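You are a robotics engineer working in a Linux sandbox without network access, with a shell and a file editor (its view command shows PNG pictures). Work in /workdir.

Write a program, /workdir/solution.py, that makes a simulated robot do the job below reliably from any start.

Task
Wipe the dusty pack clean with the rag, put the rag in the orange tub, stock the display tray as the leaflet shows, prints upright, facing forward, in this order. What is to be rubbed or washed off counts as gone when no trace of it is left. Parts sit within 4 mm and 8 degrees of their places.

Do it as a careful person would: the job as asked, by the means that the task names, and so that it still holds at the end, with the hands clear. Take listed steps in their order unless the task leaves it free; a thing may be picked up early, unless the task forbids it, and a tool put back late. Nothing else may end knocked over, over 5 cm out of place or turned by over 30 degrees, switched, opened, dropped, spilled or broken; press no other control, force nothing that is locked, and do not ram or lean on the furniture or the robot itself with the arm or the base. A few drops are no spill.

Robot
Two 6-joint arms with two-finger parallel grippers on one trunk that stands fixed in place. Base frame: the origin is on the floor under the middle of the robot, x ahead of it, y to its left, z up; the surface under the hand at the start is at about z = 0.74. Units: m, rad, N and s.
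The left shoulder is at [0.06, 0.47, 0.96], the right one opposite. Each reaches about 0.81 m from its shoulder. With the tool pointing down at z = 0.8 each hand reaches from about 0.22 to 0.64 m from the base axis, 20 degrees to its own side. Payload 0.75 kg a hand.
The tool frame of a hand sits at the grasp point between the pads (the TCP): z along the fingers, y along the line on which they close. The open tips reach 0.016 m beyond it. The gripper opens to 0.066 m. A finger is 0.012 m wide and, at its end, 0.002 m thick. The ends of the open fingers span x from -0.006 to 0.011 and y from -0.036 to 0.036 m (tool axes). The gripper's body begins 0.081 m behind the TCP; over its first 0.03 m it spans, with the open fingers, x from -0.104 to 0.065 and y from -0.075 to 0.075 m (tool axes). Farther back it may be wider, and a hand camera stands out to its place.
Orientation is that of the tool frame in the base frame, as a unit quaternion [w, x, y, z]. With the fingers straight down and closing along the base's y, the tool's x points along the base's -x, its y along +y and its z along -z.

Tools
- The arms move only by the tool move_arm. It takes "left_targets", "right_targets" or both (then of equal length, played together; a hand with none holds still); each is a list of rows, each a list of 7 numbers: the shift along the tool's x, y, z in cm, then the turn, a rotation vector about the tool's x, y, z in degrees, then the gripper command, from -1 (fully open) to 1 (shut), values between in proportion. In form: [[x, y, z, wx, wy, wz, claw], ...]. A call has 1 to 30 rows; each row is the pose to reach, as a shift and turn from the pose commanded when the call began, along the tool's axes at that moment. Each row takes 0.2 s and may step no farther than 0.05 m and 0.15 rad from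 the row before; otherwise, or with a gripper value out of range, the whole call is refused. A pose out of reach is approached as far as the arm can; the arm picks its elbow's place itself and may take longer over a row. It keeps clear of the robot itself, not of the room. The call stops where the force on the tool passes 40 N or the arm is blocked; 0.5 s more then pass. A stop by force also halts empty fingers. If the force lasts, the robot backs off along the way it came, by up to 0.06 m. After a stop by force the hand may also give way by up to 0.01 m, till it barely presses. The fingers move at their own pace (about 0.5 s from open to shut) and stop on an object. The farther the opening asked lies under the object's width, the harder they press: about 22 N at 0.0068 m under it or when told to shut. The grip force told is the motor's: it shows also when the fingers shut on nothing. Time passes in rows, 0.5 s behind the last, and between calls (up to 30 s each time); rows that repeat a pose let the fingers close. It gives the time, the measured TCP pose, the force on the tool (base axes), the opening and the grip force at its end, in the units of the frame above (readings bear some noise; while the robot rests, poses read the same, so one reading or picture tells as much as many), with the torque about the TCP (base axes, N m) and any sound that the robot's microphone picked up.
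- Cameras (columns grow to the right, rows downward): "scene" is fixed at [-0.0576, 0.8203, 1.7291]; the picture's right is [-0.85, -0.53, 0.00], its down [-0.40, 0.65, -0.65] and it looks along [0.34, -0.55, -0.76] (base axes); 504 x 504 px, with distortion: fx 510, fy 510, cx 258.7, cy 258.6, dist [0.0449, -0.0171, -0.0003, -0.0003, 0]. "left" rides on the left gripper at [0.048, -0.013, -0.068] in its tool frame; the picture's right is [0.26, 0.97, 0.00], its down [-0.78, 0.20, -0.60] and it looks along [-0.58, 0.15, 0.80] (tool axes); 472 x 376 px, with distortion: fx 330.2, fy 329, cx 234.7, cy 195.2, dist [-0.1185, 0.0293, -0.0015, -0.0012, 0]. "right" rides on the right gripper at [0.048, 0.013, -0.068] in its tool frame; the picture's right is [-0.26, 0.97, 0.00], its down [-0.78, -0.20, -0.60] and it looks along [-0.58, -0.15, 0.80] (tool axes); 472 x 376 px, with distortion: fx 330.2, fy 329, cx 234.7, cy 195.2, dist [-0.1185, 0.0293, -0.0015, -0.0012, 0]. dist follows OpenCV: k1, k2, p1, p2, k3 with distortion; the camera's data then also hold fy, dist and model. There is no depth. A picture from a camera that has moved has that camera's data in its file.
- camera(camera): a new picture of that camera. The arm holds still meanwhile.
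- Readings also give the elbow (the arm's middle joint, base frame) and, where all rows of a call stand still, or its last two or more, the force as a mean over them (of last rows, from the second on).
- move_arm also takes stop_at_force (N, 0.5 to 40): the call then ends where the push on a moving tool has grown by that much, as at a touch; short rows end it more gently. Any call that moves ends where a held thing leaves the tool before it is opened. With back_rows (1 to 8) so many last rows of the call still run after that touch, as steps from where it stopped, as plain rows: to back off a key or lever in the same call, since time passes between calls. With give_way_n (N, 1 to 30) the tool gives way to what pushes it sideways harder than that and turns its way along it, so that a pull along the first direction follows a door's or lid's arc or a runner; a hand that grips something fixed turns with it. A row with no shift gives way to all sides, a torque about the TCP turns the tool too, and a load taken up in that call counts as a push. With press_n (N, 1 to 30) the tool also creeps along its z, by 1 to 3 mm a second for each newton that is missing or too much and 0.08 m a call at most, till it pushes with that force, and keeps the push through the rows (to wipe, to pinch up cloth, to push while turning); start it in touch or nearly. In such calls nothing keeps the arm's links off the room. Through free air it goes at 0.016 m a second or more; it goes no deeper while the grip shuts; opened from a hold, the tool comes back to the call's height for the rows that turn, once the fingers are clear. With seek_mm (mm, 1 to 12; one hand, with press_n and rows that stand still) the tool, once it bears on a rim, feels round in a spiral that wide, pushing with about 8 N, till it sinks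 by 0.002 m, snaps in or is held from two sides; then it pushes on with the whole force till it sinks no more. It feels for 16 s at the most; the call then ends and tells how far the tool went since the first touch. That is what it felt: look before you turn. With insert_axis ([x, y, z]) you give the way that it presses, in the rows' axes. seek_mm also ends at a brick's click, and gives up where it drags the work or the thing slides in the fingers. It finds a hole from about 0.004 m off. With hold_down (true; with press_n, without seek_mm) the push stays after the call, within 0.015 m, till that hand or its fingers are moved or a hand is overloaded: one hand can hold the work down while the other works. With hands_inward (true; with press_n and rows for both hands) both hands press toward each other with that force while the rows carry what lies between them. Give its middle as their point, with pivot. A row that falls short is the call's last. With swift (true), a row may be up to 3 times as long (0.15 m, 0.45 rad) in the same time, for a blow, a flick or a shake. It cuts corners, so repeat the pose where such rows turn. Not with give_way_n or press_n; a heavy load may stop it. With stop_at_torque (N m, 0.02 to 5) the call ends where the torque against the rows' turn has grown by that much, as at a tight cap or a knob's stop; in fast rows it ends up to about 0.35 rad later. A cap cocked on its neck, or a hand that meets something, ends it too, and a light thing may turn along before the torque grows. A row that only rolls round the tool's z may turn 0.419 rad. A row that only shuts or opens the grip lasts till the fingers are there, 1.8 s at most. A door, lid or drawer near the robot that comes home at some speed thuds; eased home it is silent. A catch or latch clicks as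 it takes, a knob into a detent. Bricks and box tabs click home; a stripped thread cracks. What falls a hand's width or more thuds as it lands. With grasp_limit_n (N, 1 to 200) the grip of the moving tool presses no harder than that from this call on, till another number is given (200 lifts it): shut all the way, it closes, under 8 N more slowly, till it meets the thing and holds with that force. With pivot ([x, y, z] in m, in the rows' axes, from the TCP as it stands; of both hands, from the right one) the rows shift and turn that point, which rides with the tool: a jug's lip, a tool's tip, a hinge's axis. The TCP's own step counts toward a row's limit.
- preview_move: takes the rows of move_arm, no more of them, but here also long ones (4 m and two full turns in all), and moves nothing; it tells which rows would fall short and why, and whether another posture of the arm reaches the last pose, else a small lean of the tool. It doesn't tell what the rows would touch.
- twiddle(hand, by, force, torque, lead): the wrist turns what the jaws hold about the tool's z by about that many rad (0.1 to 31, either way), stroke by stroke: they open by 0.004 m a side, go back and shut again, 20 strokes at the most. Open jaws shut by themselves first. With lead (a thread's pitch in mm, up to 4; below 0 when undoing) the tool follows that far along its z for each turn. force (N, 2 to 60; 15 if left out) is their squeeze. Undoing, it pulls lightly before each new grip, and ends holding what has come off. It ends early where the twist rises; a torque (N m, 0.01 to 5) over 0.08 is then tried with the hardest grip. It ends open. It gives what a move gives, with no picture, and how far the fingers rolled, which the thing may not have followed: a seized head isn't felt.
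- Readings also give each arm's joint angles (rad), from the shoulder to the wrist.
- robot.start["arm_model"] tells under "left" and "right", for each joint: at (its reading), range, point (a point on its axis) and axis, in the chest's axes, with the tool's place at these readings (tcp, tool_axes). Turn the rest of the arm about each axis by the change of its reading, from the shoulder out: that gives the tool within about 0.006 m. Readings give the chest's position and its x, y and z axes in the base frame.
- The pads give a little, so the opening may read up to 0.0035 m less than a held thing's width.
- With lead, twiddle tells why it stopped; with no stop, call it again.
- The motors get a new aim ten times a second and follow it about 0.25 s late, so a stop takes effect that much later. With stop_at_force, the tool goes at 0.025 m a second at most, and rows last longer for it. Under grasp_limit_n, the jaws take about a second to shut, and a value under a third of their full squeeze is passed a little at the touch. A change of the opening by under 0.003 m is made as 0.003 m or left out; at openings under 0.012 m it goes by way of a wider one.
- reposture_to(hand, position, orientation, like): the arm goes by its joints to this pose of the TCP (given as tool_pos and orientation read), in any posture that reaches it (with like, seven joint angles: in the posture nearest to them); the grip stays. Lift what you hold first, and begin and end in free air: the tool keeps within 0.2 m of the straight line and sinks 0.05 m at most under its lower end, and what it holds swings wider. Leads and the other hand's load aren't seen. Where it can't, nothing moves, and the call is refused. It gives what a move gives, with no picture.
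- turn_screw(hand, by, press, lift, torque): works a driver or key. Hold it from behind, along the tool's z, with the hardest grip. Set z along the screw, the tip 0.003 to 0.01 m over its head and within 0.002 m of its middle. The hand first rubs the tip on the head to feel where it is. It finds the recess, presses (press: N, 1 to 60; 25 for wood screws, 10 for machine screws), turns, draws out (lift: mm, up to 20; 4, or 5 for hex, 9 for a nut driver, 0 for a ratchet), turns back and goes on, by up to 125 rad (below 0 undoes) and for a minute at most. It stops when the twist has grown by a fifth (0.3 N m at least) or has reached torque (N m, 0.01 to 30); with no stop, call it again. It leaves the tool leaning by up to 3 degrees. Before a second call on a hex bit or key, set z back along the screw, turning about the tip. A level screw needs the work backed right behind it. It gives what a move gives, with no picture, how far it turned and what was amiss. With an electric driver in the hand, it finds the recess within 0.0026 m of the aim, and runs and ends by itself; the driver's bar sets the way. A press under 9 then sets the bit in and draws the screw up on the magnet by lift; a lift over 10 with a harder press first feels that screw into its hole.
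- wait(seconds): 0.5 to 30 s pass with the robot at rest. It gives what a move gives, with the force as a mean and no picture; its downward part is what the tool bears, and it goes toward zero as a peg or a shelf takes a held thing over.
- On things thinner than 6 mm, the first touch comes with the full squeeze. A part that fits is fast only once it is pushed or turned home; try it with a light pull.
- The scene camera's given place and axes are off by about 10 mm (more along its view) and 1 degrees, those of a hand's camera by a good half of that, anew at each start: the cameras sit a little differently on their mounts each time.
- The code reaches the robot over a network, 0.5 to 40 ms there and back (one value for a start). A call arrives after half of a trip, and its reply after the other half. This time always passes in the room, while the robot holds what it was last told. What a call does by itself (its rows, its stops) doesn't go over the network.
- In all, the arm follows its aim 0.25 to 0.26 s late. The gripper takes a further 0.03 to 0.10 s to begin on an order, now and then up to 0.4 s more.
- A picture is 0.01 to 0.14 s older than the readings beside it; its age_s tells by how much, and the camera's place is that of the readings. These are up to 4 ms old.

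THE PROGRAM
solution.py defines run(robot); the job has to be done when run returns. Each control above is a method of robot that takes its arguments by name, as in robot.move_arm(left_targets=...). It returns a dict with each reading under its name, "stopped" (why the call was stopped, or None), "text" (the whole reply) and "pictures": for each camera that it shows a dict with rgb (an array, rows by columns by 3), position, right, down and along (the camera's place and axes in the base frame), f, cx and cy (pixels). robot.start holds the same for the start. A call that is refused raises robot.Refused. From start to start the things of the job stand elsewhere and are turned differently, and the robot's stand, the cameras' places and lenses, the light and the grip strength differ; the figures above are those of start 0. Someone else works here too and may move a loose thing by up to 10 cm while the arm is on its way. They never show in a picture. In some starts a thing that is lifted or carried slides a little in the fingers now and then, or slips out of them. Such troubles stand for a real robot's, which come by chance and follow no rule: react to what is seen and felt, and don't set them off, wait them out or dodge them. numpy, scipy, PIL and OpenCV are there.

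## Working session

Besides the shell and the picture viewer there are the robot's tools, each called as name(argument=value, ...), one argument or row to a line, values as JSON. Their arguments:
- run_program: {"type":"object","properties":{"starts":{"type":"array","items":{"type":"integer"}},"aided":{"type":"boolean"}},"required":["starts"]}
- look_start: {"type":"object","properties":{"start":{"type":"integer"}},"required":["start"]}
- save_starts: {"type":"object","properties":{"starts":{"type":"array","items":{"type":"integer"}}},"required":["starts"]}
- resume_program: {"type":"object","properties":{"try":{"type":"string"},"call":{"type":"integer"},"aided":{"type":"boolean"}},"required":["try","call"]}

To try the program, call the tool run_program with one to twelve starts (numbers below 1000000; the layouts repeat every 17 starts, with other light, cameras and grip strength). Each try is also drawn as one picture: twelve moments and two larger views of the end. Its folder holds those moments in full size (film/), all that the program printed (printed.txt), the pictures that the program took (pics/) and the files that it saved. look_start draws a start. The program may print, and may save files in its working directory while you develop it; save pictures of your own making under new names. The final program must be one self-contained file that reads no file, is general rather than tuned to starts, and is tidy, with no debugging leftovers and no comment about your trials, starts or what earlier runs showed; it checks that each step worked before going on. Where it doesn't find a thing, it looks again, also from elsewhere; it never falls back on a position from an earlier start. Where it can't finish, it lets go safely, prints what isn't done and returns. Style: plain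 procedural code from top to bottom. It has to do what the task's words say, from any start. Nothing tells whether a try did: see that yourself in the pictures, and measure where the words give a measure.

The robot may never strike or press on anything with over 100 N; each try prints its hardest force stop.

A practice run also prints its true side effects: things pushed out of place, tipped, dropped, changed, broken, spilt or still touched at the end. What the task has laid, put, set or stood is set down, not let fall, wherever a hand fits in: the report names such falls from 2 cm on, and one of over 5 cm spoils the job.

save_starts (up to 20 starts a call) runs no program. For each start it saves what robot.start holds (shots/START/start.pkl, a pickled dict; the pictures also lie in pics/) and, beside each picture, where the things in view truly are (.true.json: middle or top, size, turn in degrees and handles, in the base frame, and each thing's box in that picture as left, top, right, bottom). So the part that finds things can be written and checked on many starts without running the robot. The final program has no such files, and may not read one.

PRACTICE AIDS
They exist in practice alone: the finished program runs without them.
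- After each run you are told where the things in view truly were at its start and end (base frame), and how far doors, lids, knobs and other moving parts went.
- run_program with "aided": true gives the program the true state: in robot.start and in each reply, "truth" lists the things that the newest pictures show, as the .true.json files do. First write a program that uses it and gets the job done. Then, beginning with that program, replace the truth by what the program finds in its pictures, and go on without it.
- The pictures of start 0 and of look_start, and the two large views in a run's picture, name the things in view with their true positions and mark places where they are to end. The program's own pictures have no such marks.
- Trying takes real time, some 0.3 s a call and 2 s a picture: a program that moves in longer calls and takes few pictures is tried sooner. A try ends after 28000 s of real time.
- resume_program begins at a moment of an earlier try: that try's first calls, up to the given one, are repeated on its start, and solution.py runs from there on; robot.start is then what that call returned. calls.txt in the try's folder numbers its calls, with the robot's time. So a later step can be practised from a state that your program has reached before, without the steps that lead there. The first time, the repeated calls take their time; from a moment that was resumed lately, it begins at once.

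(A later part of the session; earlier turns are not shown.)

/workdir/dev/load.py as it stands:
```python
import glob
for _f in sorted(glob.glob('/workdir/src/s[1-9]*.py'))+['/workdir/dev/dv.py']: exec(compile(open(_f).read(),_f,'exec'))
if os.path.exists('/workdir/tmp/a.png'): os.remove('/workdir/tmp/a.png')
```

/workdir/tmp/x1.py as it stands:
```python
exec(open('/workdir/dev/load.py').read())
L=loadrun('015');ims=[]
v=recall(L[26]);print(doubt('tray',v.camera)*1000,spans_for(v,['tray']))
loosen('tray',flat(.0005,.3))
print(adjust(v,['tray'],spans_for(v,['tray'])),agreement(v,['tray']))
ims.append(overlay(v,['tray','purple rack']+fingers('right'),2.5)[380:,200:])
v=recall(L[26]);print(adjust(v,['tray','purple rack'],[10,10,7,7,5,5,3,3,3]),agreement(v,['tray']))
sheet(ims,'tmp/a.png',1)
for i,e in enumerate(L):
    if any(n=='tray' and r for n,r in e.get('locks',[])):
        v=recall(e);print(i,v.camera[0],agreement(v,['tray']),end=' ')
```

```bash
cd /workdir && cat src/s8_stock.py src/s9_run.py; cat dev/full.py dev/hook.py dev/dry.py dry.sh
```

```text
# ---------------------------------------------------------------- racks

def lane(colour):
    return where("tray") @ shift(LANES[colour], 0, 0.003)


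def sits(name, seat, distance, degrees):
    d = nudge_of(inv(seat) @ where(name))
    return bool((abs(d) < spread_of(distance, degrees)).all())


def watch_tray(name, cameras):
    """Fit the thing in the right hand and the tray under it."""
    unsettle(name, "right", 0.0004, 0.8)
    for camera in cameras:
        view = snap(camera)
        if camera == "left" or "rack" in name:
            lock_on(view, name, [name], 30)
        confirm(view, "tray")


def rests(name, parent, seat, spread, cameras):
    """Whether the pictures bear out that a thing just let go rests in its seat."""
    enter(name, parent, inv(where(parent)) @ seat, spread)
    fits = []
    for camera in cameras:
        view = snap(camera)
        confirm(view, "tray")
        fits.append(agreement(view, [name]))
    note("rests", name, str(fits), show(inv(seat) @ where(name)))
    return sum(count * (share - 0.5) for count, share in fits) > 0


def rack_way(M):
    return [M, shift(z=0.075) @ M]


def pick_rack(name, onward):
    root = root_of(name)
    G = choose("right", name, rack_grasps(), rack_way(where(name)) + rack_way(onward), 0.064)
    travel("right", rack_way(where(name))[1] @ G, 0.064)
    confirm(snap("right"), root)
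    if not 0.044 < close_on("right", name, G, 20, shift(z=0.022) @ G, "right") < 0.057:
        raise Trouble(f"the {name} is not in the fingers")
    seize(name, "right", G, 2.5)
    glide("right", rack_way(where("right"))[1:])
    refit(snap("right"), name, pinch_point(name, "right"))


def serves(name, *places):
    """Whether one grasp on a rack serves at all these places."""
    return any(True for _ in ranked("right", rack_grasps(), sum(map(rack_way, places), []), 0.064, [name]))


def turn_rack(name, goal):
    """Set a rack down on a free spot nearby, turned so that it can be carried to the goal from there."""
    here, around = where(name), obstacles("right", [name], False)[0]
    spots = [(abs(turned) / 900 + np.hypot(x - here[0, 3], y - here[1, 3]), on_table(x, y, yaw_of(here) + turned * DEG))
             for x, y, turned in np.mgrid[0.36:0.6:0.04, -0.64:-0.2:0.04, -150:181:30].reshape(3, -1).T]
    for _, M in sorted(spots, key=lambda spot: spot[0]):
        if gap_round(name, M, around) > 0.02 and serves(name, M, goal) and serves(name, here, M):
            pick_rack(name, M)
            travel("right", tool_for(name, "right", rack_way(M)[1]))
            glide("right", [tool_for(name, "right", M @ shift(z=-0.002))], 0.03)
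            let_go(name, "right", None, 0.064, 0.08)
            put(name, *M[:2, 3], yaw_of(M), flat(0.004, 3))
            note("rack turned", show(inv(here) @ M))
            return check(name)
    raise Trouble(f"there is no spot to turn the {name}")


def set_rack(colour):
    name = colour + " rack"
    if S.things[name].parent != "right":
        check(root_of(name))
        if not serves(name, where(name), lane(colour)):
            turn_rack(name, lane(colour))
        pick_rack(name, lane(colour))
    travel("right", tool_for(name, "right", rack_way(lane(colour))[1]))
    unsettle(name, "right", 0.001, 2)
    confirm(inspect(name, "right", face("left", lane(colour), (0, 0, 0.07))), "tray")
    for height in (0.06, 0.018):
        watch_tray(name, SIDE)
        bring(name, "right", lane(colour) @ shift(z=height), (0, 0, 0))
    glide("right", [tool_for(name, "right", lane(colour) @ shift(z=-0.003))], 0.03)
    watch_tray(name, ["left"])
    note("rack down", show(inv(lane(colour)) @ where(name)))
    if not sits(name, lane(colour), 0.004, 4):
        glide("right", rack_way(where("right"))[1:])
        raise Trouble(f"the {name} does not go down")
    let_go(name, "right", "tray", 0.064, 0.08)
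    if not rests(name, "tray", lane(colour), flat(0.0012, 0.7), SIDE):
        raise Lost(name)
    park("left")
    if not sits(name, lane(colour), 0.003, 3):
        raise Trouble(f"the {name} does not sit in its lane")


# ---------------------------------------------------------------- packs

def sort_packs():
    """The packs for each rack, by the colour of the stripes on their seals.

    They are taken front first, but the one nearest to the left hand stays to the last."""
    purple = dict.fromkeys(PACKS, 0.0)
    for turned in (0, 25):
        view = look("left", "carton", turned)
        confirm(view, "carton")
        for name in PACKS:
            stripes = np.array([part.mean(0) for part in S.things[name].form.sought])
            uv = pixels(view, apply(where(name, view.camera), stripes))[None]
            purple[name] += (2 * sample(view.colours["purple"], uv) - sample(view.colours["print"], uv)).mean()
    note("purple", str({k[-1]: round(float(v), 2) for k, v in purple.items()}))
    by_colour = sorted(PACKS, key=purple.get)
    S.packs = {}
    for colour, names in (("purple", by_colour[4:]), ("blue", by_colour[:4])):
        S.packs[colour] = sorted(names, key=lambda name: (name == PACKS[0], PACKS.index(name) % 4))
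        S.paint.update(dict.fromkeys(names, pack_paint(INK[colour])))


def pick_pack(name):
    """Draw a pack out of the carton with the left hand."""
    park("right")
    tools = {other: where(other, "carton") @ CLEAR_OF_FINS @ grasp((-0.016, 0, 0.032), -55, 12) for other in members("carton")}
    if len(tools) > 1 and PACKS[1] not in tools and stretch("left", where("carton"), [tools[name]]) > REACH:
        bring_within_reach("carton", list(tools.values()))
    G = choose("left", name, pack_grasps("left"), pack_way(where(name)) + [MEETING], PACK_GAP, PACKS)
    travel("left", where(name) @ shift(z=0.05) @ G, PACK_GAP)
    if not any(confirm(view, "carton") for _, view in zip(range(3), face("right", where(name), (0, 0, 0.07)))):
        raise Moved("carton")
    close_on("left", name, G, PACK_FORCE, shift(z=0.036) @ G, "right")
    note("pack gripped", name, show(G))
    if not holds_well(name, "left", G):
        raise Lost(name)
    way = pack_way(where(name))
    seize(name, "left", G, (3, 2, 3))
    glide("left", [tool_for(name, "left", M) for M in way[1:]], 0.05)


def insert_pack(name, rack, k):
    def seat(M=np.eye(4)):
        return where(rack) @ slot(k) @ M

    foot = (0, 0, -0.06)
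    travel("right", tool_for(name, "right", seat(CLEAR_OF_PACKS)))
    unsettle(name, "right", 0.001, 3)
    confirm(inspect(name, "right", face("left", where(name), foot)), "tray")
    confirm(snap("right"), "tray")
    glide("right", [tool_for(name, "right", seat(CLEAR_OF_FINS))])
    for _ in range(3):
        bring(name, "right", seat(shift(z=0.04)), foot)
        watch_tray(name, ["left"])
        if abs(apply(inv(seat()) @ where(name), foot)[0]) < 0.0013:
            break
    glide("right", [tool_for(name, "right", seat())], 0.03)
    watch_tray(name, ["left"])
    note("pack down", show(inv(seat()) @ where(name)))
    if not sits(name, seat(), (0.004, 0.007, 0.006), (10, 5, 8)):
        glide("right", [seat(CLEAR_OF_FINS) @ inv(seat()) @ where("right")])
        raise Trouble(f"{name} does not go down")
    let_go(name, "right", rack, PACK_GAP, 0.06)
    if not rests(name, rack, seat(rx(-1.5 * DEG)), spread_of((0.0015, 0.0007, 0.0007), (1, 0.5, 0.7)), ["left"]):
        raise Lost(name)
    park("left")


def stock_pack(colour, turn_no):
    """Stock a rack with its next pack, from the rear slot to the front one."""
    name, rack, k = S.packs[colour][turn_no], colour + " rack", 3 - turn_no
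    if S.things[name].parent is None and sits(name, where(rack) @ slot(k), (0.0035, 0.005, 0.0035), 6):
        return hand_to(name, rack, np.zeros(6))
    if S.things[name].parent == "carton":
        pick_pack(name)
    fetch(name, pack_grasps("right"), pack_way(where(rack) @ slot(k)))
    insert_pack(name, rack, k)


# ---------------------------------------------------------------- sign and tickets

def socket(name):
    return where("tray") @ shift(*np.array(SOCKETS[name]) / 1000, 0.0345)


def card_way(M):
    return [M, M @ shift(z=0.04)]


def pick_card(name):
    check("block")
    G = choose("right", name, card_grasps(name), card_way(where(name)) + card_way(socket(name)), 0.025)
    travel("right", card_way(where(name))[1] @ G, 0.025)
    close_on("right", name, G, 200, shift(z=0.022) @ G, None if name == "sign" else "right")
    if not holds_well(name, "right", G):
        raise Lost(name)
    seize(name, "right", G, (1, 1.5, 1))
    glide("right", [tool_for(name, "right", card_way(where(name))[1])], 0.04)


def plug_card(name):
    """Hold a card's stem just over its socket and try it gently, allowing for each miss, until it goes in."""
    if S.things[name].parent is None and sits(name, socket(name), 0.003, 6):
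        return hand_to(name, "tray", np.zeros(6))
    if S.things[name].parent == "block":
        pick_card(name)
    fetch(name, card_grasps(name), card_way(socket(name)))
    if name != "sign":
        S.things[name].form = label_shape()
    travel("right", tool_for(name, "right", card_way(socket(name))[1]))
    views = face("left", socket(name), (0, 0, 0.06 if name == "sign" else 0.03))
    confirm(inspect(name, "right", views), "tray")
    confirm(snap("right"), "tray")
    bring(name, "right", socket(name) @ shift(z=0.027), (0, 0, 0), 0.03)
    confirm(inspect(name, "right", views), "tray")
    lead = np.zeros(2)
    for _ in range(5):
        bring(name, "right", socket(name) @ shift(z=0.0225), (0, 0, 0), 0.03, 0.0006, 5)
        note("at mouth", show(inv(socket(name)) @ where(name)))
        glide("right", [tool_for(name, "right", socket(name) @ shift(*lead, 0.013))], 0.02)
        miss = (inv(socket(name)) @ where(name))[:3, 3]
        note("tried", show(inv(socket(name)) @ where(name)))
        if miss[2] < 0.0172:
            glide("right", [tool_for(name, "right", socket(name) @ shift(z=-0.003))], 0.02)
            break
        lead = np.clip(lead - 0.6 * miss[:2], -0.003, 0.003)
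        glide("right", [tool_for(name, "right", socket(name) @ shift(z=0.026))], 0.03)
        watch_tray(name, ["left"])
    watch_tray(name, ["left"])
    note("card down", show(inv(socket(name)) @ where(name)), str(S.reply["right_force"]))
    if not sits(name, socket(name), (0.004, 0.004, 0.004), 6):
        glide("right", [tool_for(name, "right", card_way(socket(name))[1])], 0.04)
        unsettle(name, "right", 0.001, 2)
        raise Trouble(f"the {name} does not go in")
    let_go(name, "right", "tray", 0.025, 0.04)
    if not rests(name, "tray", socket(name), spread_of(0.0007, (2.5, 1.5, 2)), ["left"]):
        raise Lost(name)
    park("left")


def draw_tray_near():
    """Bring the far end of the tray within the right hand's reach."""
    for hand in SIDE:
        park(hand)
    bring_within_reach("tray", [
        shift(LANES["purple"]) @ slot(3) @ CLEAR_OF_FINS @ grasp((0.016, 0, 0.032), 45, 8),
        shift(0, 0.1123, 0.075) @ grasp((0.03, 0, 0.132), 60)])


# ---------------------------------------------------------------- the job

def take_note_of(trouble):
    """Forget the place of whatever the trouble has shown to be elsewhere."""
    names = held(trouble.args[0]) if isinstance(trouble, Dropped) else trouble.args * isinstance(trouble, (Moved, Lost))
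    for name in names:
        if name == "rag":
            S.rag_held = False
            continue
        note("forget", name, show(where(name)))
        hand_to(name, None, np.zeros(6))
        mark(name, False)
        if name in STANDING:
            S.things[name].pose = on_table(*where(name)[:2, 3], yaw_of(where(name)))
        elif name in CARDS:
            S.things[name].form = card_shape(INK[name.split()[0]], *CARDS[name][1:])


def recover():
    """Take the empty hands out of the way, and find again all that has been seen before and is missing."""
    for hand in SIDE:
        if not held(hand):
            withdraw(hand)
    for name in S.home:
        if not S.things[name].known:
            find(name)
    for name in PACKS + list(CARDS):
        if S.things[name].parent is None and not S.things[name].known:
            locate(name)


def attempt(step, *arguments):
    """Do a step; after trouble, sort things out and go on from where they are. Gives whether it got done."""
    for tries in range(6):
        try:
            if tries:
                recover()
            step(*arguments)
            return True
        except (Trouble, S.robot.Refused, np.linalg.LinAlgError) as trouble:
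            print(f"{step.__name__}: {type(trouble).__name__}: {trouble}")
            take_note_of(trouble)
    return False


def set_down(hand):
    """Lower what a hand holds to a free spot of the table, as flat as the hand allows, and let go."""
    name, options = held(hand)[0], []
    G, middle = (DOWN, (0, 0, 0)) if name == "rag" else (where(hand, name), S.things[name].form.middle)
    points, around = hand_points(hand, S.opening[hand]), obstacles(hand)
    tilts = (0, -50, 50, -90, 90) if name in S.paint else (0,)
    for x, y, yaw, tilt in grid(np.arange(0.28, 0.6, 0.04), steps_to(0.24, 0.06), np.arange(0, 360, 45), tilts):
        M = on_table(x, y + 0.35 * SIDE[hand], yaw * DEG) @ rx(tilt * DEG)
        M = shift(z=TABLE + 0.002 - apply(M @ G, points)[:, 2].min()) @ M
        options.append((apply(M, middle)[2] + norm((M - where(hand))[:2, 3]) / 20, M @ G))
    for _, tool in sorted(options, key=lambda option: option[0]):
        above = shift(z=0.12) @ tool
        if burden(hand, [tool, above]) < 1 and clearance(hand, angles_for(hand, tool), points, around) > 0.0015:
            travel(hand, above)
            glide(hand, [shift(z=-0.003) @ tool], 0.04)
            set_grip(hand, S.wide[hand])
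            take_note_of(Dropped(hand))
            return
    raise Trouble(f"there is no free spot for the {name}")


def clear_hands():
    for hand in sorted(SIDE, key=lambda hand: bool(held(hand))):
        try:
            if held(hand):
                set_down(hand)
            withdraw(hand)
        except (Trouble, S.robot.Refused) as trouble:
            print(f"The {hand} hand is not clear: {trouble}")


def run(robot):
    begin(robot)
    list_things()
    job = [("look round", calibrate), ("find the things", survey), ("tell the packs apart", sort_packs),
           ("wipe the dusty pack", wipe), ("put the rag in the tub", put_rag_away), ("draw the tray near", draw_tray_near)]
    job += [(f"set the {colour} rack", set_rack, colour) for colour in LANES]
    job += [(f"stock {colour} pack {k + 1}", stock_pack, colour, k) for colour in LANES for k in range(4)]
    job.insert(-1, ("put the carton back", put_back, "carton"))
    job += [("plug in the sign", plug_card, "sign"), ("put the tray back", put_back, "tray")]
    job += [(f"plug in the {colour} ticket", plug_card, colour + " ticket") for colour in LANES]
    undone = []
    while job:
        words, step, *arguments = job.pop(0)
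        if not attempt(step, *arguments):
            undone.append(words)
            if step is not put_back:
                break
    clear_hands()
    undone += [words for words, *_ in job]
    print("Not done: " + ", ".join(undone) if undone else "The job is done.")

_run=run
NO=int(os.getcwd().split('start')[-1]) if 'start' in os.getcwd() else 5000
class Done(Exception): pass
if NO<1000:
    def wipe(): pass
    def put_rag_away(): pass
elif NO<2000:
    def draw_tray_near():
        note('idle');S.robot.wait(seconds=10);note('idle');S.robot.wait(seconds=10);note('idle')
        for a,d in ((25,25),(5,30)):
            M=where(DUSTY)
            if aim_camera('right',apply(M,(0,0,.012)),.15,slant(yaw_of(M)+(90+a)*DEG,d)): confirm(snap('right'),'carton')
        raise Done
def final_truth():
    T=[t for c in ('scene',) for t in S.robot.camera(camera=c).get('truth',[])]
    P=lambda t:pose(t.get('centre',t.get('top')))@rz(t['yaw']*DEG)
    tr=[t for t in T if t['name']=='display tray']
    if not tr: return
    I=inv(P(tr[0])@shift(z=-.0272));out=[]
    seats=[shift(x,0,.003)@slot(k) for x in LANES.values() for k in range(4)]+[shift(x,0,.0302) for x in LANES.values()]+[shift(x/1000,y/1000,.0345+(.075 if n=='sign' else .03)) for n,(x,y) in SOCKETS.items()]
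    for t in T:
        if any(w in t['name'] for w in('pack','rack','sign','price')):
            M=I@P(t);d=min((M[:3,3]-s[:3,3] for s in seats),key=norm)*1000;out.append(f"{t['name'].split()[-1][:2]}{norm(d):.1f}"+(f"({d[0]:+.0f}{d[1]:+.0f}{d[2]:+.0f}/{yaw_of(M)/DEG:.0f}/{t['tilt']})" if norm(d)>2.5 else '') if norm(d)<30 else t['name'].split()[-1][:2]+'?')
    _print(*out);note('final',*out)
def run(robot):
    try: _run(Counted(robot))
    except Done: pass
    except Exception as e:
        import traceback;note('crash',traceback.format_exc());print('CRASH',repr(e),[f.name for f in traceback.extract_tb(e.__traceback__)][2:])
    finally: final_truth();note('end',f'cpu {time.process_time():.0f}');dump()

# dev: log every picture, dump at exit
_snap=snap
def snap(camera):
    v=_snap(camera)
    if LOG: LOG[-1]['after']=LOG[-1].get('after') or None
    keep(v,sys._getframe(1).f_code.co_name+'<'+sys._getframe(2).f_code.co_name);return v
_lock=lock_on
def lock_on(view,name,mem,least,spans=None):
    r=_lock(view,name,mem,least,spans)
    if LOG and LOG[-1]['picture'] is view.picture:
        LOG[-1].setdefault('locks',[]).append((name,round(r)))
        if r: LOG[-1]['mem']=remember()
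    return r
TN={'tray':'display tray','blue rack':0,'purple rack':0,'tub':0,'sign':'red sign','blue ticket':'blue price ticket','purple ticket':'purple price ticket'}
def errors(tag=''):
    r=S.robot.camera(camera='scene');T=truths(r);out=[]
    for n,k in TN.items():
        if (k or n) in TRUE:
            M=where(n);t=TRUE[k or n];c=apply(M,(0,0,{'sign':.075}.get(n,.03)));out.append(f"{n[:8]} {((c[:2]-t.get('centre',t.get('top'))[:2])*1000).round()} {wrap(yaw_of(M)-t['yaw']*DEG)/DEG:.0f}")
    P=np.array([t['centre'] for t in T if 'pack' in t['name']])
    if len(P): out.append('packs '+str([round(norm(P-where(p)[:3,3],axis=1).min()*1000) for p in PACKS]))
    print(tag,f"t={S.reply['t']:.0f} n={len(LOG)} cpu={time.process_time():.0f}",' | '.join(out))

NOTES=open('notes.txt','w');T0=time.time()
def note(tag,*a):
    print(f"[{S.reply['t']:.0f}s r{time.time()-T0:.0f} n{len(LOG)} c{getattr(S.robot,'n',0)}] {tag}",*[np.round(v*1000,1) if isinstance(v,float) else v for v in a],f"| op {S.opening['left']*1000:.1f} {S.opening['right']*1000:.1f}",file=NOTES,flush=True)
_print=print
def print(*a,**k):
    if 'file' not in k and hasattr(S,'reply'): note('!!',*map(str,a));_print(f'n{len(LOG)}',*a,**k)
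    else: _print(*a,**k)
class Counted:
    def __init__(s,r): s.r=r;s.n=0;s.start=r.start;s.Refused=r.Refused
    def __getattr__(s,k):
        f=getattr(s.r,k)
        def g(**kw): s.n+=1;return f(**kw)
        return g
def checkpoint(tag):
    d={k:v for k,v in vars(S).items() if k!='robot'};pickle.dump((d,S.robot.n,S.robot.start),open(f'/workdir/tmp/ck_{tag}.pkl','wb'));print('CHECKPOINT',tag,S.robot.n)
def reload(tag,robot):
    d,n,st=pickle.load(open(f'/workdir/tmp/ck_{tag}.pkl','rb'));S.robot=Counted(robot);S.robot.n=n;S.robot.start=st
    begin(S.robot);list_things();forms={k:t.form for k,t in S.things.items()};vars(S).update(d)
    for k,t in S.things.items(): t.form=forms[k]
# offline dry run of the planner: python dev/dry.py "layouts" [v]
exec(open('/workdir/dev/load.py').read());exec(open('/workdir/dev/world.py').read())
VERB=len(sys.argv)>2
ROWS=[0];WORST=[];VIEWS={};MSG=[]
def note(tag,*a):
    if VERB or tag in('slide','rack turned'): MSG.append(' '.join(map(str,(tag,*a))))
def rests(name,parent,seat,spread,cams):
    enter(name,parent,inv(where(parent))@seat,spread);n=sum(agreement(snap(c),[name])[0] for c in cams)
    if n<30: MSG.append(f'few samples {name} {n}')
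    return True
def print(*a):
    if 'wiping' not in a[0] and 'is done' not in a[0]: MSG.append('!! '+' '.join(map(str,a)))
def take_control(hand):
    S.goal[hand],S.heading[hand],S.trim[hand]=S.q[hand].copy(),np.zeros(6),np.zeros(6);S.aim[hand]=chain(hand,S.q[hand])[0]
def send(hand,aims,grips=None,**o):
    ROWS[0]+=len(aims)+2.5;S.q[hand]=S.goal[hand].copy();S.load[hand]=gravity_torques(hand,S.q[hand]);S.aim[hand]=aims[-1]
    if grips:
        S.grip[hand]=grips[-1];S.opening[hand]=grips[-1] if grips[-1]>0 else ({20:.05,7:.018,24:.009,16:TH[0]}.get(o.get('grasp_limit_n'),.003) if o else S.opening[hand])
        for side in(-1,1): S.things[f"{hand} finger {side}"].pose=shift(y=side*S.opening[hand]/2)
_follow=follow
def follow(hand,path,opening=None):
    pts=hand_points(hand,S.opening[hand],False);pts=pts[pts[:,2]<-.03];ar=obstacles(hand)
    c=min(clearance(hand,q,pts,ar) for q in path[::2]+path[-1:])
    f=sys._getframe(1);names=[]
    while f and len(names)<3: names.append(f.f_code.co_name);f=f.f_back
    WORST.append((round(c*1000),hand[0],'<'.join(names[1:])));_follow(hand,path,opening)
def snap(camera):
    if camera not in VIEWS: VIEWS[camera]=view_of(camera,S.robot.start['pictures'][camera])
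    VIEWS[camera].covered[:]=0;return VIEWS[camera]
def agreement(view,names): return sum(len(outline(view,n)[0]) for n in names),1.0
def lock_on(view,name,mem,least,spans=None):
    n=agreement(view,mem)[0];return n if n>=least else 0
def refit(view,name,pivot,least=30): return lock_on(view,name,[name],least)
def study(view,skip=()): return [1]
def acquire(view,name,reach=0): mark(name,True);return 1
def relock(*a): return 0
TH=[0];_force=force_for
def force_for(n,G): TH[0]=thickness(n,G);return _force(n,G)
def list_things2(): pass
_list=list_things
def calibrate(): pass
def survey():
    S.home={n:where(n) for n in STANDING};S.floor=TABLE
    for h in SIDE: take_control(h)
def begin2(robot): pass
def sort_packs():
    look('left','carton');S.paint.update(dict.fromkeys(PACKS,[]));S.packs={'purple':['pack 4','pack 1','pack 2','pack 7'],'blue':['pack 5','pack 6','pack 3','pack 0']}
def face_of(view,pack): return np.random.rand(5,5)*(0 if len(WORST)>0 and S.rag_held else 0)+(np.eye(5) if S.rag_held else 0)
def find_rag(hint=None): return np.array([*RAG,TABLE+.012]),0.3
def green_patch(view,height=0): return np.tile([*RAG,TABLE],(100,1)),True
def rag_in_tub(): look("left","tub",0,85);return True
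_begin=begin
def sits(n,*a): return S.things[n].parent is not None
_travel=travel
def travel(hand,M,opening=None):
    try: _travel(hand,M,opening)
    except Trouble:
        q=angles_for(hand,M)
        if q is None: MSG.append(f'   travel: goal out of reach {show(M)}')
        else:
            pts=hand_points(hand,S.opening[hand]);ar=obstacles(hand)
            MSG.append(f'   travel {S.goal[hand]} -> {q} '+str([round(clearance(hand,x,pts,ar)*1000) for x in [S.goal[hand]]+swing([S.goal[hand],q])]))
        raise
_attempt=attempt
def attempt(step,*a):
    if DROP and step in(stock_pack,plug_card):
        n=S.packs[a[0]][a[1]] if step is stock_pack else a[0]
        for _ in range(3000):
            mid=S.things[n].form.middle;c=apply(where(n),mid)
            if n in CARDS: M=shift(*(c[:2]+RNG.normal(size=2)*.06),TABLE+.0015)@rz(RNG.uniform(0,7))@rx(RNG.choice([-1,1])*np.pi/2)@pose(-mid)
            else: M=where(n)@shift(RNG.normal()*.01,0,RNG.uniform(0,.05))@rz(np.pi*(RNG.random()<.2))@ry(RNG.choice([.3,2])*RNG.normal())
            if gap_round(n,M,obstacles('left',[n],False)[0])>(.002 if n in CARDS else -.002): enter(n,None,M,np.zeros(6));MSG.append(f'drop {n} {show(inv(MEETING)@M)}');break
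    try:
        step(*a)
        if DROP and step in(stock_pack,plug_card): MSG[-1]+=f' ok {HO}';HO.clear()
        return True
    except Trouble as t: 
        MSG.append(f'!! {step.__name__} {a} {t} {HO}');HO.clear()
        if not DROP: raise
        enter(n,None,shift(2),np.zeros(6));mark(n,False);[withdraw(h) for h in SIDE];return True
DROP=os.environ.get('DROP');RNG=np.random.default_rng(1);HO=[];_ho=hand_over
def hand_over(n,w):
    _ho(n,w);HO.append(S.things[n].parent[0])
    if not DROP and norm(nudge_of(inv(MEETING)@where(n)))>.1: MSG.append(f'unusual meeting {n} {show(inv(MEETING)@where(n))}')
for i in eval(sys.argv[1]):
    t0=time.time();begin=_begin;VIEWS.clear();WORST.clear();MSG.clear();ROWS[0]=0
    list_things=_list;world(i%17);list_things=list_things2;begin=begin2;o=layout(i%17);RAG=o.get('rag',(.28,.11))[:2];S.reply={'right_force':0,'left_force':0}
    if i>=17:
        rng=np.random.default_rng(i)
        for _ in range(200):
            n=rng.choice(['tray','carton','tub','blue rack','purple rack','block']);a=rng.uniform(0,7);M=shift(*(rng.uniform(.04,.1)*np.array([np.cos(a),np.sin(a)])))@where(n)@rz(rng.uniform(-.2,.2))
            if gap_round(n,M,obstacles('left',family(n),False)[0])>.01: put(n,*M[:2,3],yaw_of(M),flat(0,0));MSG.append(f'moved {n} {M[:2,3]}');break
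    try: run(S.robot)
    except Exception as e:
        import traceback;MSG.append('CRASH '+repr(e)+str([(f.name,f.lineno) for f in traceback.extract_tb(e.__traceback__)][1:]))
    sys.stdout.write(f'== {i} sim {ROWS[0]*.2:.0f}s cpu {time.time()-t0:.0f} worst {sorted(set(WORST))[:3]}\n'+''.join('   '+m[:230]+'\n' for m in MSG));sys.stdout.flush()
#!/bin/bash
cd /workdir; export OMP_NUM_THREADS=1
python dev/dry.py "list($1)[::2]" $2 > tmp/d0.txt 2>&1 &
python dev/dry.py "list($1)[1::2]" $2 > tmp/d1.txt 2>&1; wait; cat tmp/d0.txt tmp/d1.txt
```

```bash
cd /workdir && time DROP=1 timeout 570 ./dry.sh "[0,1,5,9]" | cut -c1-170
```

```text
== 0 sim 1097s cpu 25 worst [(2, 'l', 'close_on<take'), (3, 'l', 'close_on<take'), (6, 'r', 'insert_pack<stock_pack')]
   drop pack 4 [-123.   117.8 -127.   131.   -11.7 -102.3] ok ['r']
   drop pack 1 [-232.2  143.4 -150.9   -7.3  -24.2 -176.9] ok ['r', 'l', 'r']
   drop pack 2 [-236.4  176.7 -160.2  -15.7   21.8   -1. ] ok ['r']
   drop pack 7 [-120.2  226.1 -126.5  -15.4   -3.3    2.4] ok ['r']
   drop pack 5 [-131.6  143.  -165.1  -15.6   35.9   -3. ] ok ['r']
   drop pack 6 [-140.   186.9 -135.4  -14.5   73.3   -8.3] ok ['r']
   drop pack 3 [-223.3  216.7 -147.3  -15.5    1.6    1.7] ok ['r']
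   drop pack 0 [-238.5  109.  -144.2  -15.1  -16.4    4.2] ok ['r']
   drop sign [ 508.5  -21.4 -233.5   86.9   27.5   27.5] ok ['l', 'r']
   drop purple ticket [ 226.2  -84.9 -233.5   51.8  -91.3  -91.3] ok ['l', 'r']
   drop blue ticket [ 428.4   32.7 -233.5   25.5 -113.2 -113.2]
      travel [ 1.54  0.81  0.99 -0.83  1.04  2.86] -> [-0.   -0.29  1.88 -0.    1.56 -0.  ] [34, 16, -5, -24, -33, -36, -32, -35, -36, -38, -27, -3, 16, 39, 62, 85, 108, 
   !! plug_card ('blue ticket',) no clear way for the left arm ['l', 'r']
      travel [ 1.54  0.81  0.99 -0.83  1.04  2.86] -> [-0.   -0.29  1.88 -0.    1.56 -0.  ] [34, 16, -5, -24, -33, -36, -32, -35, -36, -38, -27, -3, 16, 39, 62, 85, 108, 
   CRASH Trouble('no clear way for the left arm')[('run', 92), ('attempt', 80), ('withdraw', 253), ('park', 244), ('travel', 56), ('travel', 235)]
== 5 sim 1261s cpu 36 worst [(5, 'r', 'insert_pack<stock_pack'), (7, 'r', 'insert_pack<stock_pack'), (8, 'r', 'slide<put_back')]
   slide tray 0.009 [ 115.6  -66.5   49.6  120.4 -120.4  -13.7] [ -4.2 -29.7   0.    0.    0.  -36. ]
   drop pack 4 [-226.   198.1 -147.3  -15.2  -27.3    3.7] ok ['r', 'l', 'r']
   drop pack 1 [-328.6  236.  -140.3  -15.3  -23.6    3.2] ok ['r']
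   drop pack 2 [-326.3  269.8 -148.2   19.9  -23.9 -175.5] ok ['r', 'l', 'r']
   drop pack 7 [-217.8  305.  -151.1  -15.5    6.1   -0.8] ok ['r']
   drop pack 5 [-219.   236.  -140.4  -15.5    4.4   -0.6] ok ['r']
   drop pack 6 [-237.1  267.8 -155.4  149.6    9.7   71.3] ok ['r']
   drop pack 3 [-322.   302.5 -160.1   -5.1 -151.1   20.6] ok ['r']
   drop pack 0 [-329.   199.1 -143.6    9.4   24.1  177.3]
      travel [ 0.51  0.03  1.78  0.8   1.1  -1.51] -> [ 1.53  1.15  0.69 -1.55  1.91 -1.44] [122, 124, 118, 105, 86, 68, 49, 33, 20, 11, -1, 5, -1, -9, -9, -28, -36, -37,
   !! stock_pack ('blue', 3) no clear way for the right arm []
   drop sign [ 529.2  228.5 -233.5   72.4  -64.2  -64.2] ok ['l', 'r', 'l', 'r']
   slide tray 0.009 [   0.8 -101.7   49.9 -165.7   -2.5   21.8] [-14.1  26.5   0.    0.    0.   36. ]
   drop purple ticket [ 183.2  -83.7 -233.5  -87.3  -25.8   25.8] ok ['l', 'r']
   drop blue ticket [ 227.7   45.6 -233.5   64.4  -76.4  -76.4] ok ['l', 'r']
== 1 sim 1109s cpu 25 worst [(2, 'l', 'close_on<take'), (3, 'l', 'close_on<take'), (5, 'r', 'close_on<take')]
   drop pack 4 [-134.3  125.1 -127.   129.1   -4.7  -99.3] ok ['r']
   drop pack 1 [-245.7  139.1 -150.9   -5.9  -23.8 -171. ] ok ['r', 'l', 'r']
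   drop pack 2 [-253.3  171.8 -160.2  -16.8   21.     4.8] ok ['r']
   drop pack 7 [-142.8  233.1 -126.5  -15.3   -4.1    8.4] ok ['r']
   drop pack 5 [-145.5  149.2 -165.1  -17.5   35.     2.8] ok ['r']
   drop pack 6 [-158.5  192.  -135.4  -18.3   72.4   -3.2] ok ['r']
   drop pack 3 [-244.5  212.9 -147.3  -15.6    0.8    7.7] ok ['r']
   drop pack 0 [-248.3  104.2 -144.2  -14.3  -17.2   10.1] ok ['r']
   drop sign [ 501.1  -17.4 -233.5   86.9   27.5   27.5] ok ['l', 'r']
   drop purple ticket [ 213.2 -126.9 -233.5   51.8  -91.3  -91.3] ok ['l', 'r']
   drop blue ticket [ 417.7   10.1 -233.5   25.5 -113.2 -113.2]
      travel [ 1.55  0.78  1.   -0.75  1.02  2.67] -> [-0.   -0.29  1.88 -0.    1.56 -0.  ] [38, 17, -4, -27, -35, -35, -32, -37, -34, -30, -8, 13, 38, 63, 88, 112, 136, 
   !! plug_card ('blue ticket',) no clear way for the left arm ['l', 'r']
      travel [ 1.55  0.78  1.   -0.75  1.02  2.67] -> [-0.   -0.29  1.88 -0.    1.56 -0.  ] [38, 17, -4, -27, -35, -35, -32, -37, -34, -30, -8, 13, 38, 63, 88, 112, 136, 
   CRASH Trouble('no clear way for the left arm')[('run', 92), ('attempt', 80), ('withdraw', 253), ('park', 244), ('travel', 56), ('travel', 235)]
== 9 sim 1164s cpu 32 worst [(5, 'r', 'close_on<take'), (5, 'r', 'insert_pack<stock_pack'), (5, 'r', 'take<pick_up')]
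   drop pack 4 [ -76.   116.1 -147.3  -15.2  -27.3    3.7] ok ['r']
   drop pack 1 [-178.6  154.  -140.3  -15.3  -23.6    3.2] ok ['r']
   drop pack 2 [-176.3  187.8 -148.2   19.9  -23.9 -175.5] ok ['r', 'l', 'r']
   drop pack 7 [ -67.8  223.  -151.1  -15.5    6.1   -0.8] ok ['r']
   drop pack 5 [ -69.   154.  -140.4  -15.5    4.4   -0.6] ok ['r']
   drop pack 6 [ -87.1  185.8 -155.4  149.6    9.7   71.3] ok ['r']
   drop pack 3 [-172.   220.5 -160.1   -5.1 -151.1   20.6] ok ['r']
   drop pack 0 [-179.   117.1 -143.6    9.4   24.1  177.3] ok ['r', 'l', 'r']
   drop sign [ 647.3  104.8 -233.5   72.4  -64.2  -64.2] ok ['l', 'r']
   drop purple ticket [ 298.2 -187.7 -233.5  -87.3  -25.8   25.8]
   !! plug_card ('purple ticket',) no hand has room to take the purple ticket []
   drop blue ticket [ 344.   -66.6 -233.5   64.4  -76.4  -76.4] ok ['l', 'r']
real	1m1.033s
user	1m56.945s
sys	0m0.131s
```

```bash
cd /workdir && cat tmp/loct.py dev/x1.py; cat dev/dv.py | head -80
```

```text
exec(open('/workdir/dev/load.py').read());exec(open('tmp/loc.py').read())
import glob
what=sys.argv[1].split(',');ims=[]
for d in sorted(glob.glob('runs/022_*')):
    if len(sys.argv)>2 and d[-4:] not in sys.argv[2]: continue
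    L=loadrun(d[5:]);cases={}
    for i,e in enumerate(L):
        if e.get('fallen') and any(w in e['fallen'] for w in what): cases.setdefault(e['fallen'],[]).append(i)
    earlier=[]
    for name,ids in cases.items():
        paint=pack_paint('purple') if 'pack' in name else sign_paint() if name=='sign' else ticket_paint('purple' if 'purple' in name else 'teal')
        W=[];t0=time.time()
        def load(i):
            v=recall(L[i])
            for n,M in earlier: enter(n,None,M,np.zeros(6))
            loosen('carton',flat(.002,1));study(v);return v
        for i in ids[1:4]:
            v=load(i);more_colours(v);W.append(witness(v,name,paint))
        last=where(name);sc,M=likeliest(name,paint,W,last)
        if 'pack' in name:
            TT=[np.array(t['centre']) for i in ids for t in L[min(i+1,len(L)-1)]['reply'].get('truth',[]) if 'pack' in t['name'] and 'salted' not in t['name']]
            K=np.array([where(p)[:3,3] for p in (PACKS[k] for k in (1,2,4,7)) if S.things[p].known]);at=max(TT,key=lambda c:norm(K-c,axis=1).min())
            if norm(at-M[:3,3])>.025:
                s2,M=likeliest(name,paint,W,last,at=at);print(f' WRONG({sc:.1f})',end='');sc=s2
        T=[t for i in ids for t in L[min(i+1,len(L)-1)]['reply'].get('truth',[]) if ('pack' in t['name'] and 'salted' not in t['name'] if 'pack' in name else all(w in t['name'] for w in name.split()))]
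        c=apply(M,S.things[name].form.middle);t=min(T,key=lambda t:norm(c-t['centre'])) if T else None
        tilt=np.arccos(-M[2,1] if 'pack' in name else M[2,2])/DEG
        print(d[-4:],ids[1],name,len(W),f'score {sc:.1f} t{time.time()-t0:.0f}',(c*1000).round(),((c-t['centre'])*1000).round() if t else None,f"tilt {tilt:.0f}",t and t['tilt'],flush=True)
        earlier.append((name,M))
        for i in ids[1:3]:
            v=load(i);im=cv2.resize(np.ascontiguousarray(v.picture['rgb'][:,:,::-1]),None,fx=1,fy=1);A=inv(where(v.camera))@M
            for col,side,P,w in paint:
                if side*(A[:3,1]@A[:3,3])<0:
                    for u in pixels(v,apply(A,P)): cv2.circle(im,tuple(u.round().astype(int).tolist()),2,(0,255,0) if col in('pale','white label','yellow') else (0,0,255),-1)
            u=np.clip(pixels(v,apply(A,S.things[name].form.middle)).astype(int),100,v.size-100)
            ims.append(label(im[u[1]-100:u[1]+100,u[0]-100:u[0]+100][::-1,::-1].copy(),f"{d[-4:]} {i} {name[:6]}"))
sheet(ims,'tmp/a.png',8)

# dev experiment: cards into the empty tray, then let things fall and photograph them
import random
NO=int(os.getcwd().split('start')[-1]) if 'start' in os.getcwd() else 5000
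random.seed(NO)
def shoot(name):
    spot=np.array([*where(name)[:2,3],0.78]);hand=S.things[name].parent
    note('release',name,show(where(name)))
    hand_to(name,None,np.zeros(6));set_grip(hand,S.wide[hand]);S.robot.wait(seconds=1.5);mark(name,False)
    S.floor=TABLE+.15
    for h in SIDE: withdraw(h)
    snap('scene');LOG[-1]['fallen']=name
    for h in SIDE:
        if norm(spot[:2]-SHOULDER[h][:2])<.72:
            for turned,dip in ((0,65),(35,50),(-35,55)):
                look(h,name,turned,dip,1.2,spot);LOG[-1]['fallen']=name
            park(h)
    S.floor=TABLE
class Cut(Exception): pass
def cut_after(rows,step,*a):
    """let go that many rows after the grip"""
    global follow
    real=follow;left=[rows]
    def f(hand,path,opening=None):
        if held(hand):
            if len(path)>=left[0]: real(hand,path[:left[0]],opening);raise Cut(held(hand)[0])
            left[0]-=len(path)
        real(hand,path,opening)
    follow=f
    try: step(*a)
    except Cut as c: follow=real;note('cut',rows);shoot(c.args[0])
    except Trouble as t: follow=real;print('trouble',t);[withdraw(h) for h in SIDE if not held(h)]
    follow=real
def run(robot):
    try:
        begin(Counted(robot));survey(robot.start)
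        if NO%2:
            attempt(draw_tray_near)
            for n in CARDS: attempt(plug_card,n)
            park('right')
        else:
            for n in CARDS: cut_after(random.randint(4,12),plug_card,n)
            cut_after(random.randint(8,16),set_rack,'blue')
        for n in ('pack 4','pack 2','pack 7'): cut_after(random.randint(8,22),stock_pack,n,'blue',0)
    except Exception as e:
        import traceback;note('crash',traceback.format_exc());print('CRASH',repr(e),[f.name for f in traceback.extract_tb(e.__traceback__)][1:])
    finally: note('end');dump()
# dev helpers (exec'd after the src files)
import pickle,sys,os,time
np.set_printoptions(precision=2,suppress=True,linewidth=170)
def overlay(view,names=None,sc=2,rot=True):
    im=cv2.resize(np.ascontiguousarray(view.picture['rgb'][:,:,::-1]),None,fx=sc,fy=sc,interpolation=cv2.INTER_CUBIC)
    for name in (names if names is not None else [n for n in family_of_all() if S.things[n].form.outlined and n!="leaflet"]):
        s=outline(view,name)
        if not len(s[0]): continue
        uv=pixels(view,apply(where(name,view.camera),s[0]));_,off,cl=find_edges(view,name,s,3)
        for a,o,c in zip(uv,off,cl):
            cv2.circle(im,tuple(np.round(((a+.5)*sc-.5)*8).astype(int).tolist()),8,(0,255,0) if c>0 and abs(o)<1.2 else (0,0,255),-1,cv2.LINE_AA,3)
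    return im[::-1,::-1].copy() if rot and view.camera!='scene camera' else im
def sheet(ims,name,cols=3):
    H=max(i.shape[0] for i in ims);W=max(i.shape[1] for i in ims);M=np.zeros(((len(ims)+cols-1)//cols*H,cols*W,3),np.uint8)
    for k,im in enumerate(ims): M[k//cols*H:k//cols*H+im.shape[0],k%cols*W:k%cols*W+im.shape[1]]=im
    cv2.imwrite(name,M)
def label(im,t): cv2.putText(im,str(t),(3,14),0,0.5,(0,255,255),1);return im
def show(M): return np.r_[M[:3,3]*1000,turn_of(M)/DEG].round(1)
LOG=[]
def keep(view,tag=''):
    LOG.append(dict(tag=tag,camera=view.camera,picture=view.picture,q={h:S.q[h].copy() for h in SIDE},opening=dict(S.opening),mem=remember(),reply=S.reply));return view
def dump(): 
    for e in LOG:
        for f in e['mem'][2].values(): f['form']=None
    pickle.dump((S.robot.start,LOG),open('log.pkl','wb'))
def recall(e):
    S.q={h:e['q'][h].copy() for h in SIDE};S.load={h:gravity_torques(h,S.q[h]) for h in SIDE};S.opening=dict(e['opening']);S.x,S.P=e['mem'][0].copy(),e['mem'][1].copy()
    old=S.things;S.things={k:SimpleNamespace(**{**f,'form':old[k].form if k in old else None}) for k,f in e['mem'][2].items()}
    return view_of(e['camera'].split()[0],e['picture'])
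TRUE={}
def truths(r):
    for t in r.get('truth',[]): TRUE[t['name']]=t
    return r.get('truth',[])
def tpose(name): t=TRUE[name];return on_table(*t.get('centre',t.get('top'))[:2],t['yaw']*DEG)
def state(h): return f"t={S.reply['t']:.0f} op={S.opening[h]*1000:.1f} g={S.reply[h+'_grip_force']} F={S.reply[h+'_force']}"
def fitshape(obs,build,par,free,spans,prior=2.0,loose=(.003,1.5)):
    """obs: list of (entry-like recall function giving view, name). per-observation pose is free."""
    from scipy.spatial import cKDTree
    D=[np.zeros(6) for _ in obs];p0=dict(par)
    for span in spans:
        names=free if span<=7 else [];N=6*len(obs)+len(names);H=np.zeros((N,N));g=np.zeros(N);rs=[];cache={}
        for a,(get,name,arg) in enumerate(obs):
            if arg not in cache:
                cache[arg]=(build(par,arg),[build({**par,k:par[k]+.01},arg) for k in names])
            form,alts=cache[arg]
            v=get();t=S.things[name];t.form=form;t.pose=t.pose@nudge(S.x[t.at])@nudge(D[a]);S.x[t.at]=0
            s=outline(v,name);W=1/spread_of(*loose)**2;sl=slice(6*a,6*a+6);H[sl,sl]+=np.diag(W);g[sl]-=W*D[a]
            if len(s[0])<4: continue
            n,off,cl=find_edges(v,name,s,span);M=where(name,v.camera);X=apply(M,s[0])
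            slope=(np.c_[n,-(n*X[:,:2]).sum(1)/X[:,2]]*v.picture['f']/X[:,2:])@M[:3,:3]
            J=np.zeros((len(X),N));J[:,sl]=np.c_[slope,np.cross(s[0],slope)]
            for k,f in enumerate(alts):
                d,i=cKDTree(f.points).query(s[0]);J[:,6*len(obs)+k]=((f.points[i]-s[0])*slope).sum(1)/.01*(d<1e-4)
            no=max(.5,span/4);w=cl/no**2/(1+(off/no)**2);H+=J.T@(J*w[:,None]);g+=J.T@(w*off);rs.append(off[cl>0])
        for k,nm in enumerate(names): H[6*len(obs)+k,6*len(obs)+k]+=1/prior**2;g[6*len(obs)+k]-=(par[nm]-p0[nm])/prior**2
        x=np.linalg.solve(H,g)
        for a in range(len(obs)): D[a]+=x[6*a:6*a+6]
        for k,nm in enumerate(names): par[nm]+=x[6*len(obs)+k]
    print('med',np.median(abs(np.concatenate(rs))).round(2),len(np.concatenate(rs)),{k:round(float(v),2) for k,v in par.items()})
    return D
def posed(obs,D,build,par):
    for (get,name,arg),d in zip(obs,D):
        v=get();t=S.things[name];t.form=build(par,arg);t.pose=t.pose@nudge(S.x[t.at])@nudge(d);S.x[t.at]=0;yield v,name
def ray(v,u,rot=False):
    p=v.picture;u=np.array(u,float)
    if rot: u=v.size-1-u
    K=np.array([[p['f'],0,p['cx']],[0,p['fy'],p['cy']],[0,0,1]]);n=cv2.undistortPoints(u[None,None],K,np.array(p['dist']))[0,0]
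    C=where(v.camera);return C[:3,3],C[:3,:3]@np.r_[n,1]
def at_z(v,u,z,rot=False):
    e,r=ray(v,u,rot);return e+r*(z-e[2])/r[2]
def tri(rays):
    A=sum(np.eye(3)-np.outer(unit(r),unit(r)) for e,r in rays);return np.linalg.solve(A,sum((np.eye(3)-np.outer(unit(r),unit(r)))@e for e,r in rays))
def loadrun(run):
    import glob
    d=sorted(glob.glob(f'/workdir/runs/{run}*'))[0];st,L=pickle.load(open(d+'/log.pkl','rb'));begin(SimpleNamespace(start=st));list_things()
    S.paint.update({p:pack_paint('purple' if k in (1,2,4,7) else 'teal') for k,p in enumerate(PACKS)});return L
```

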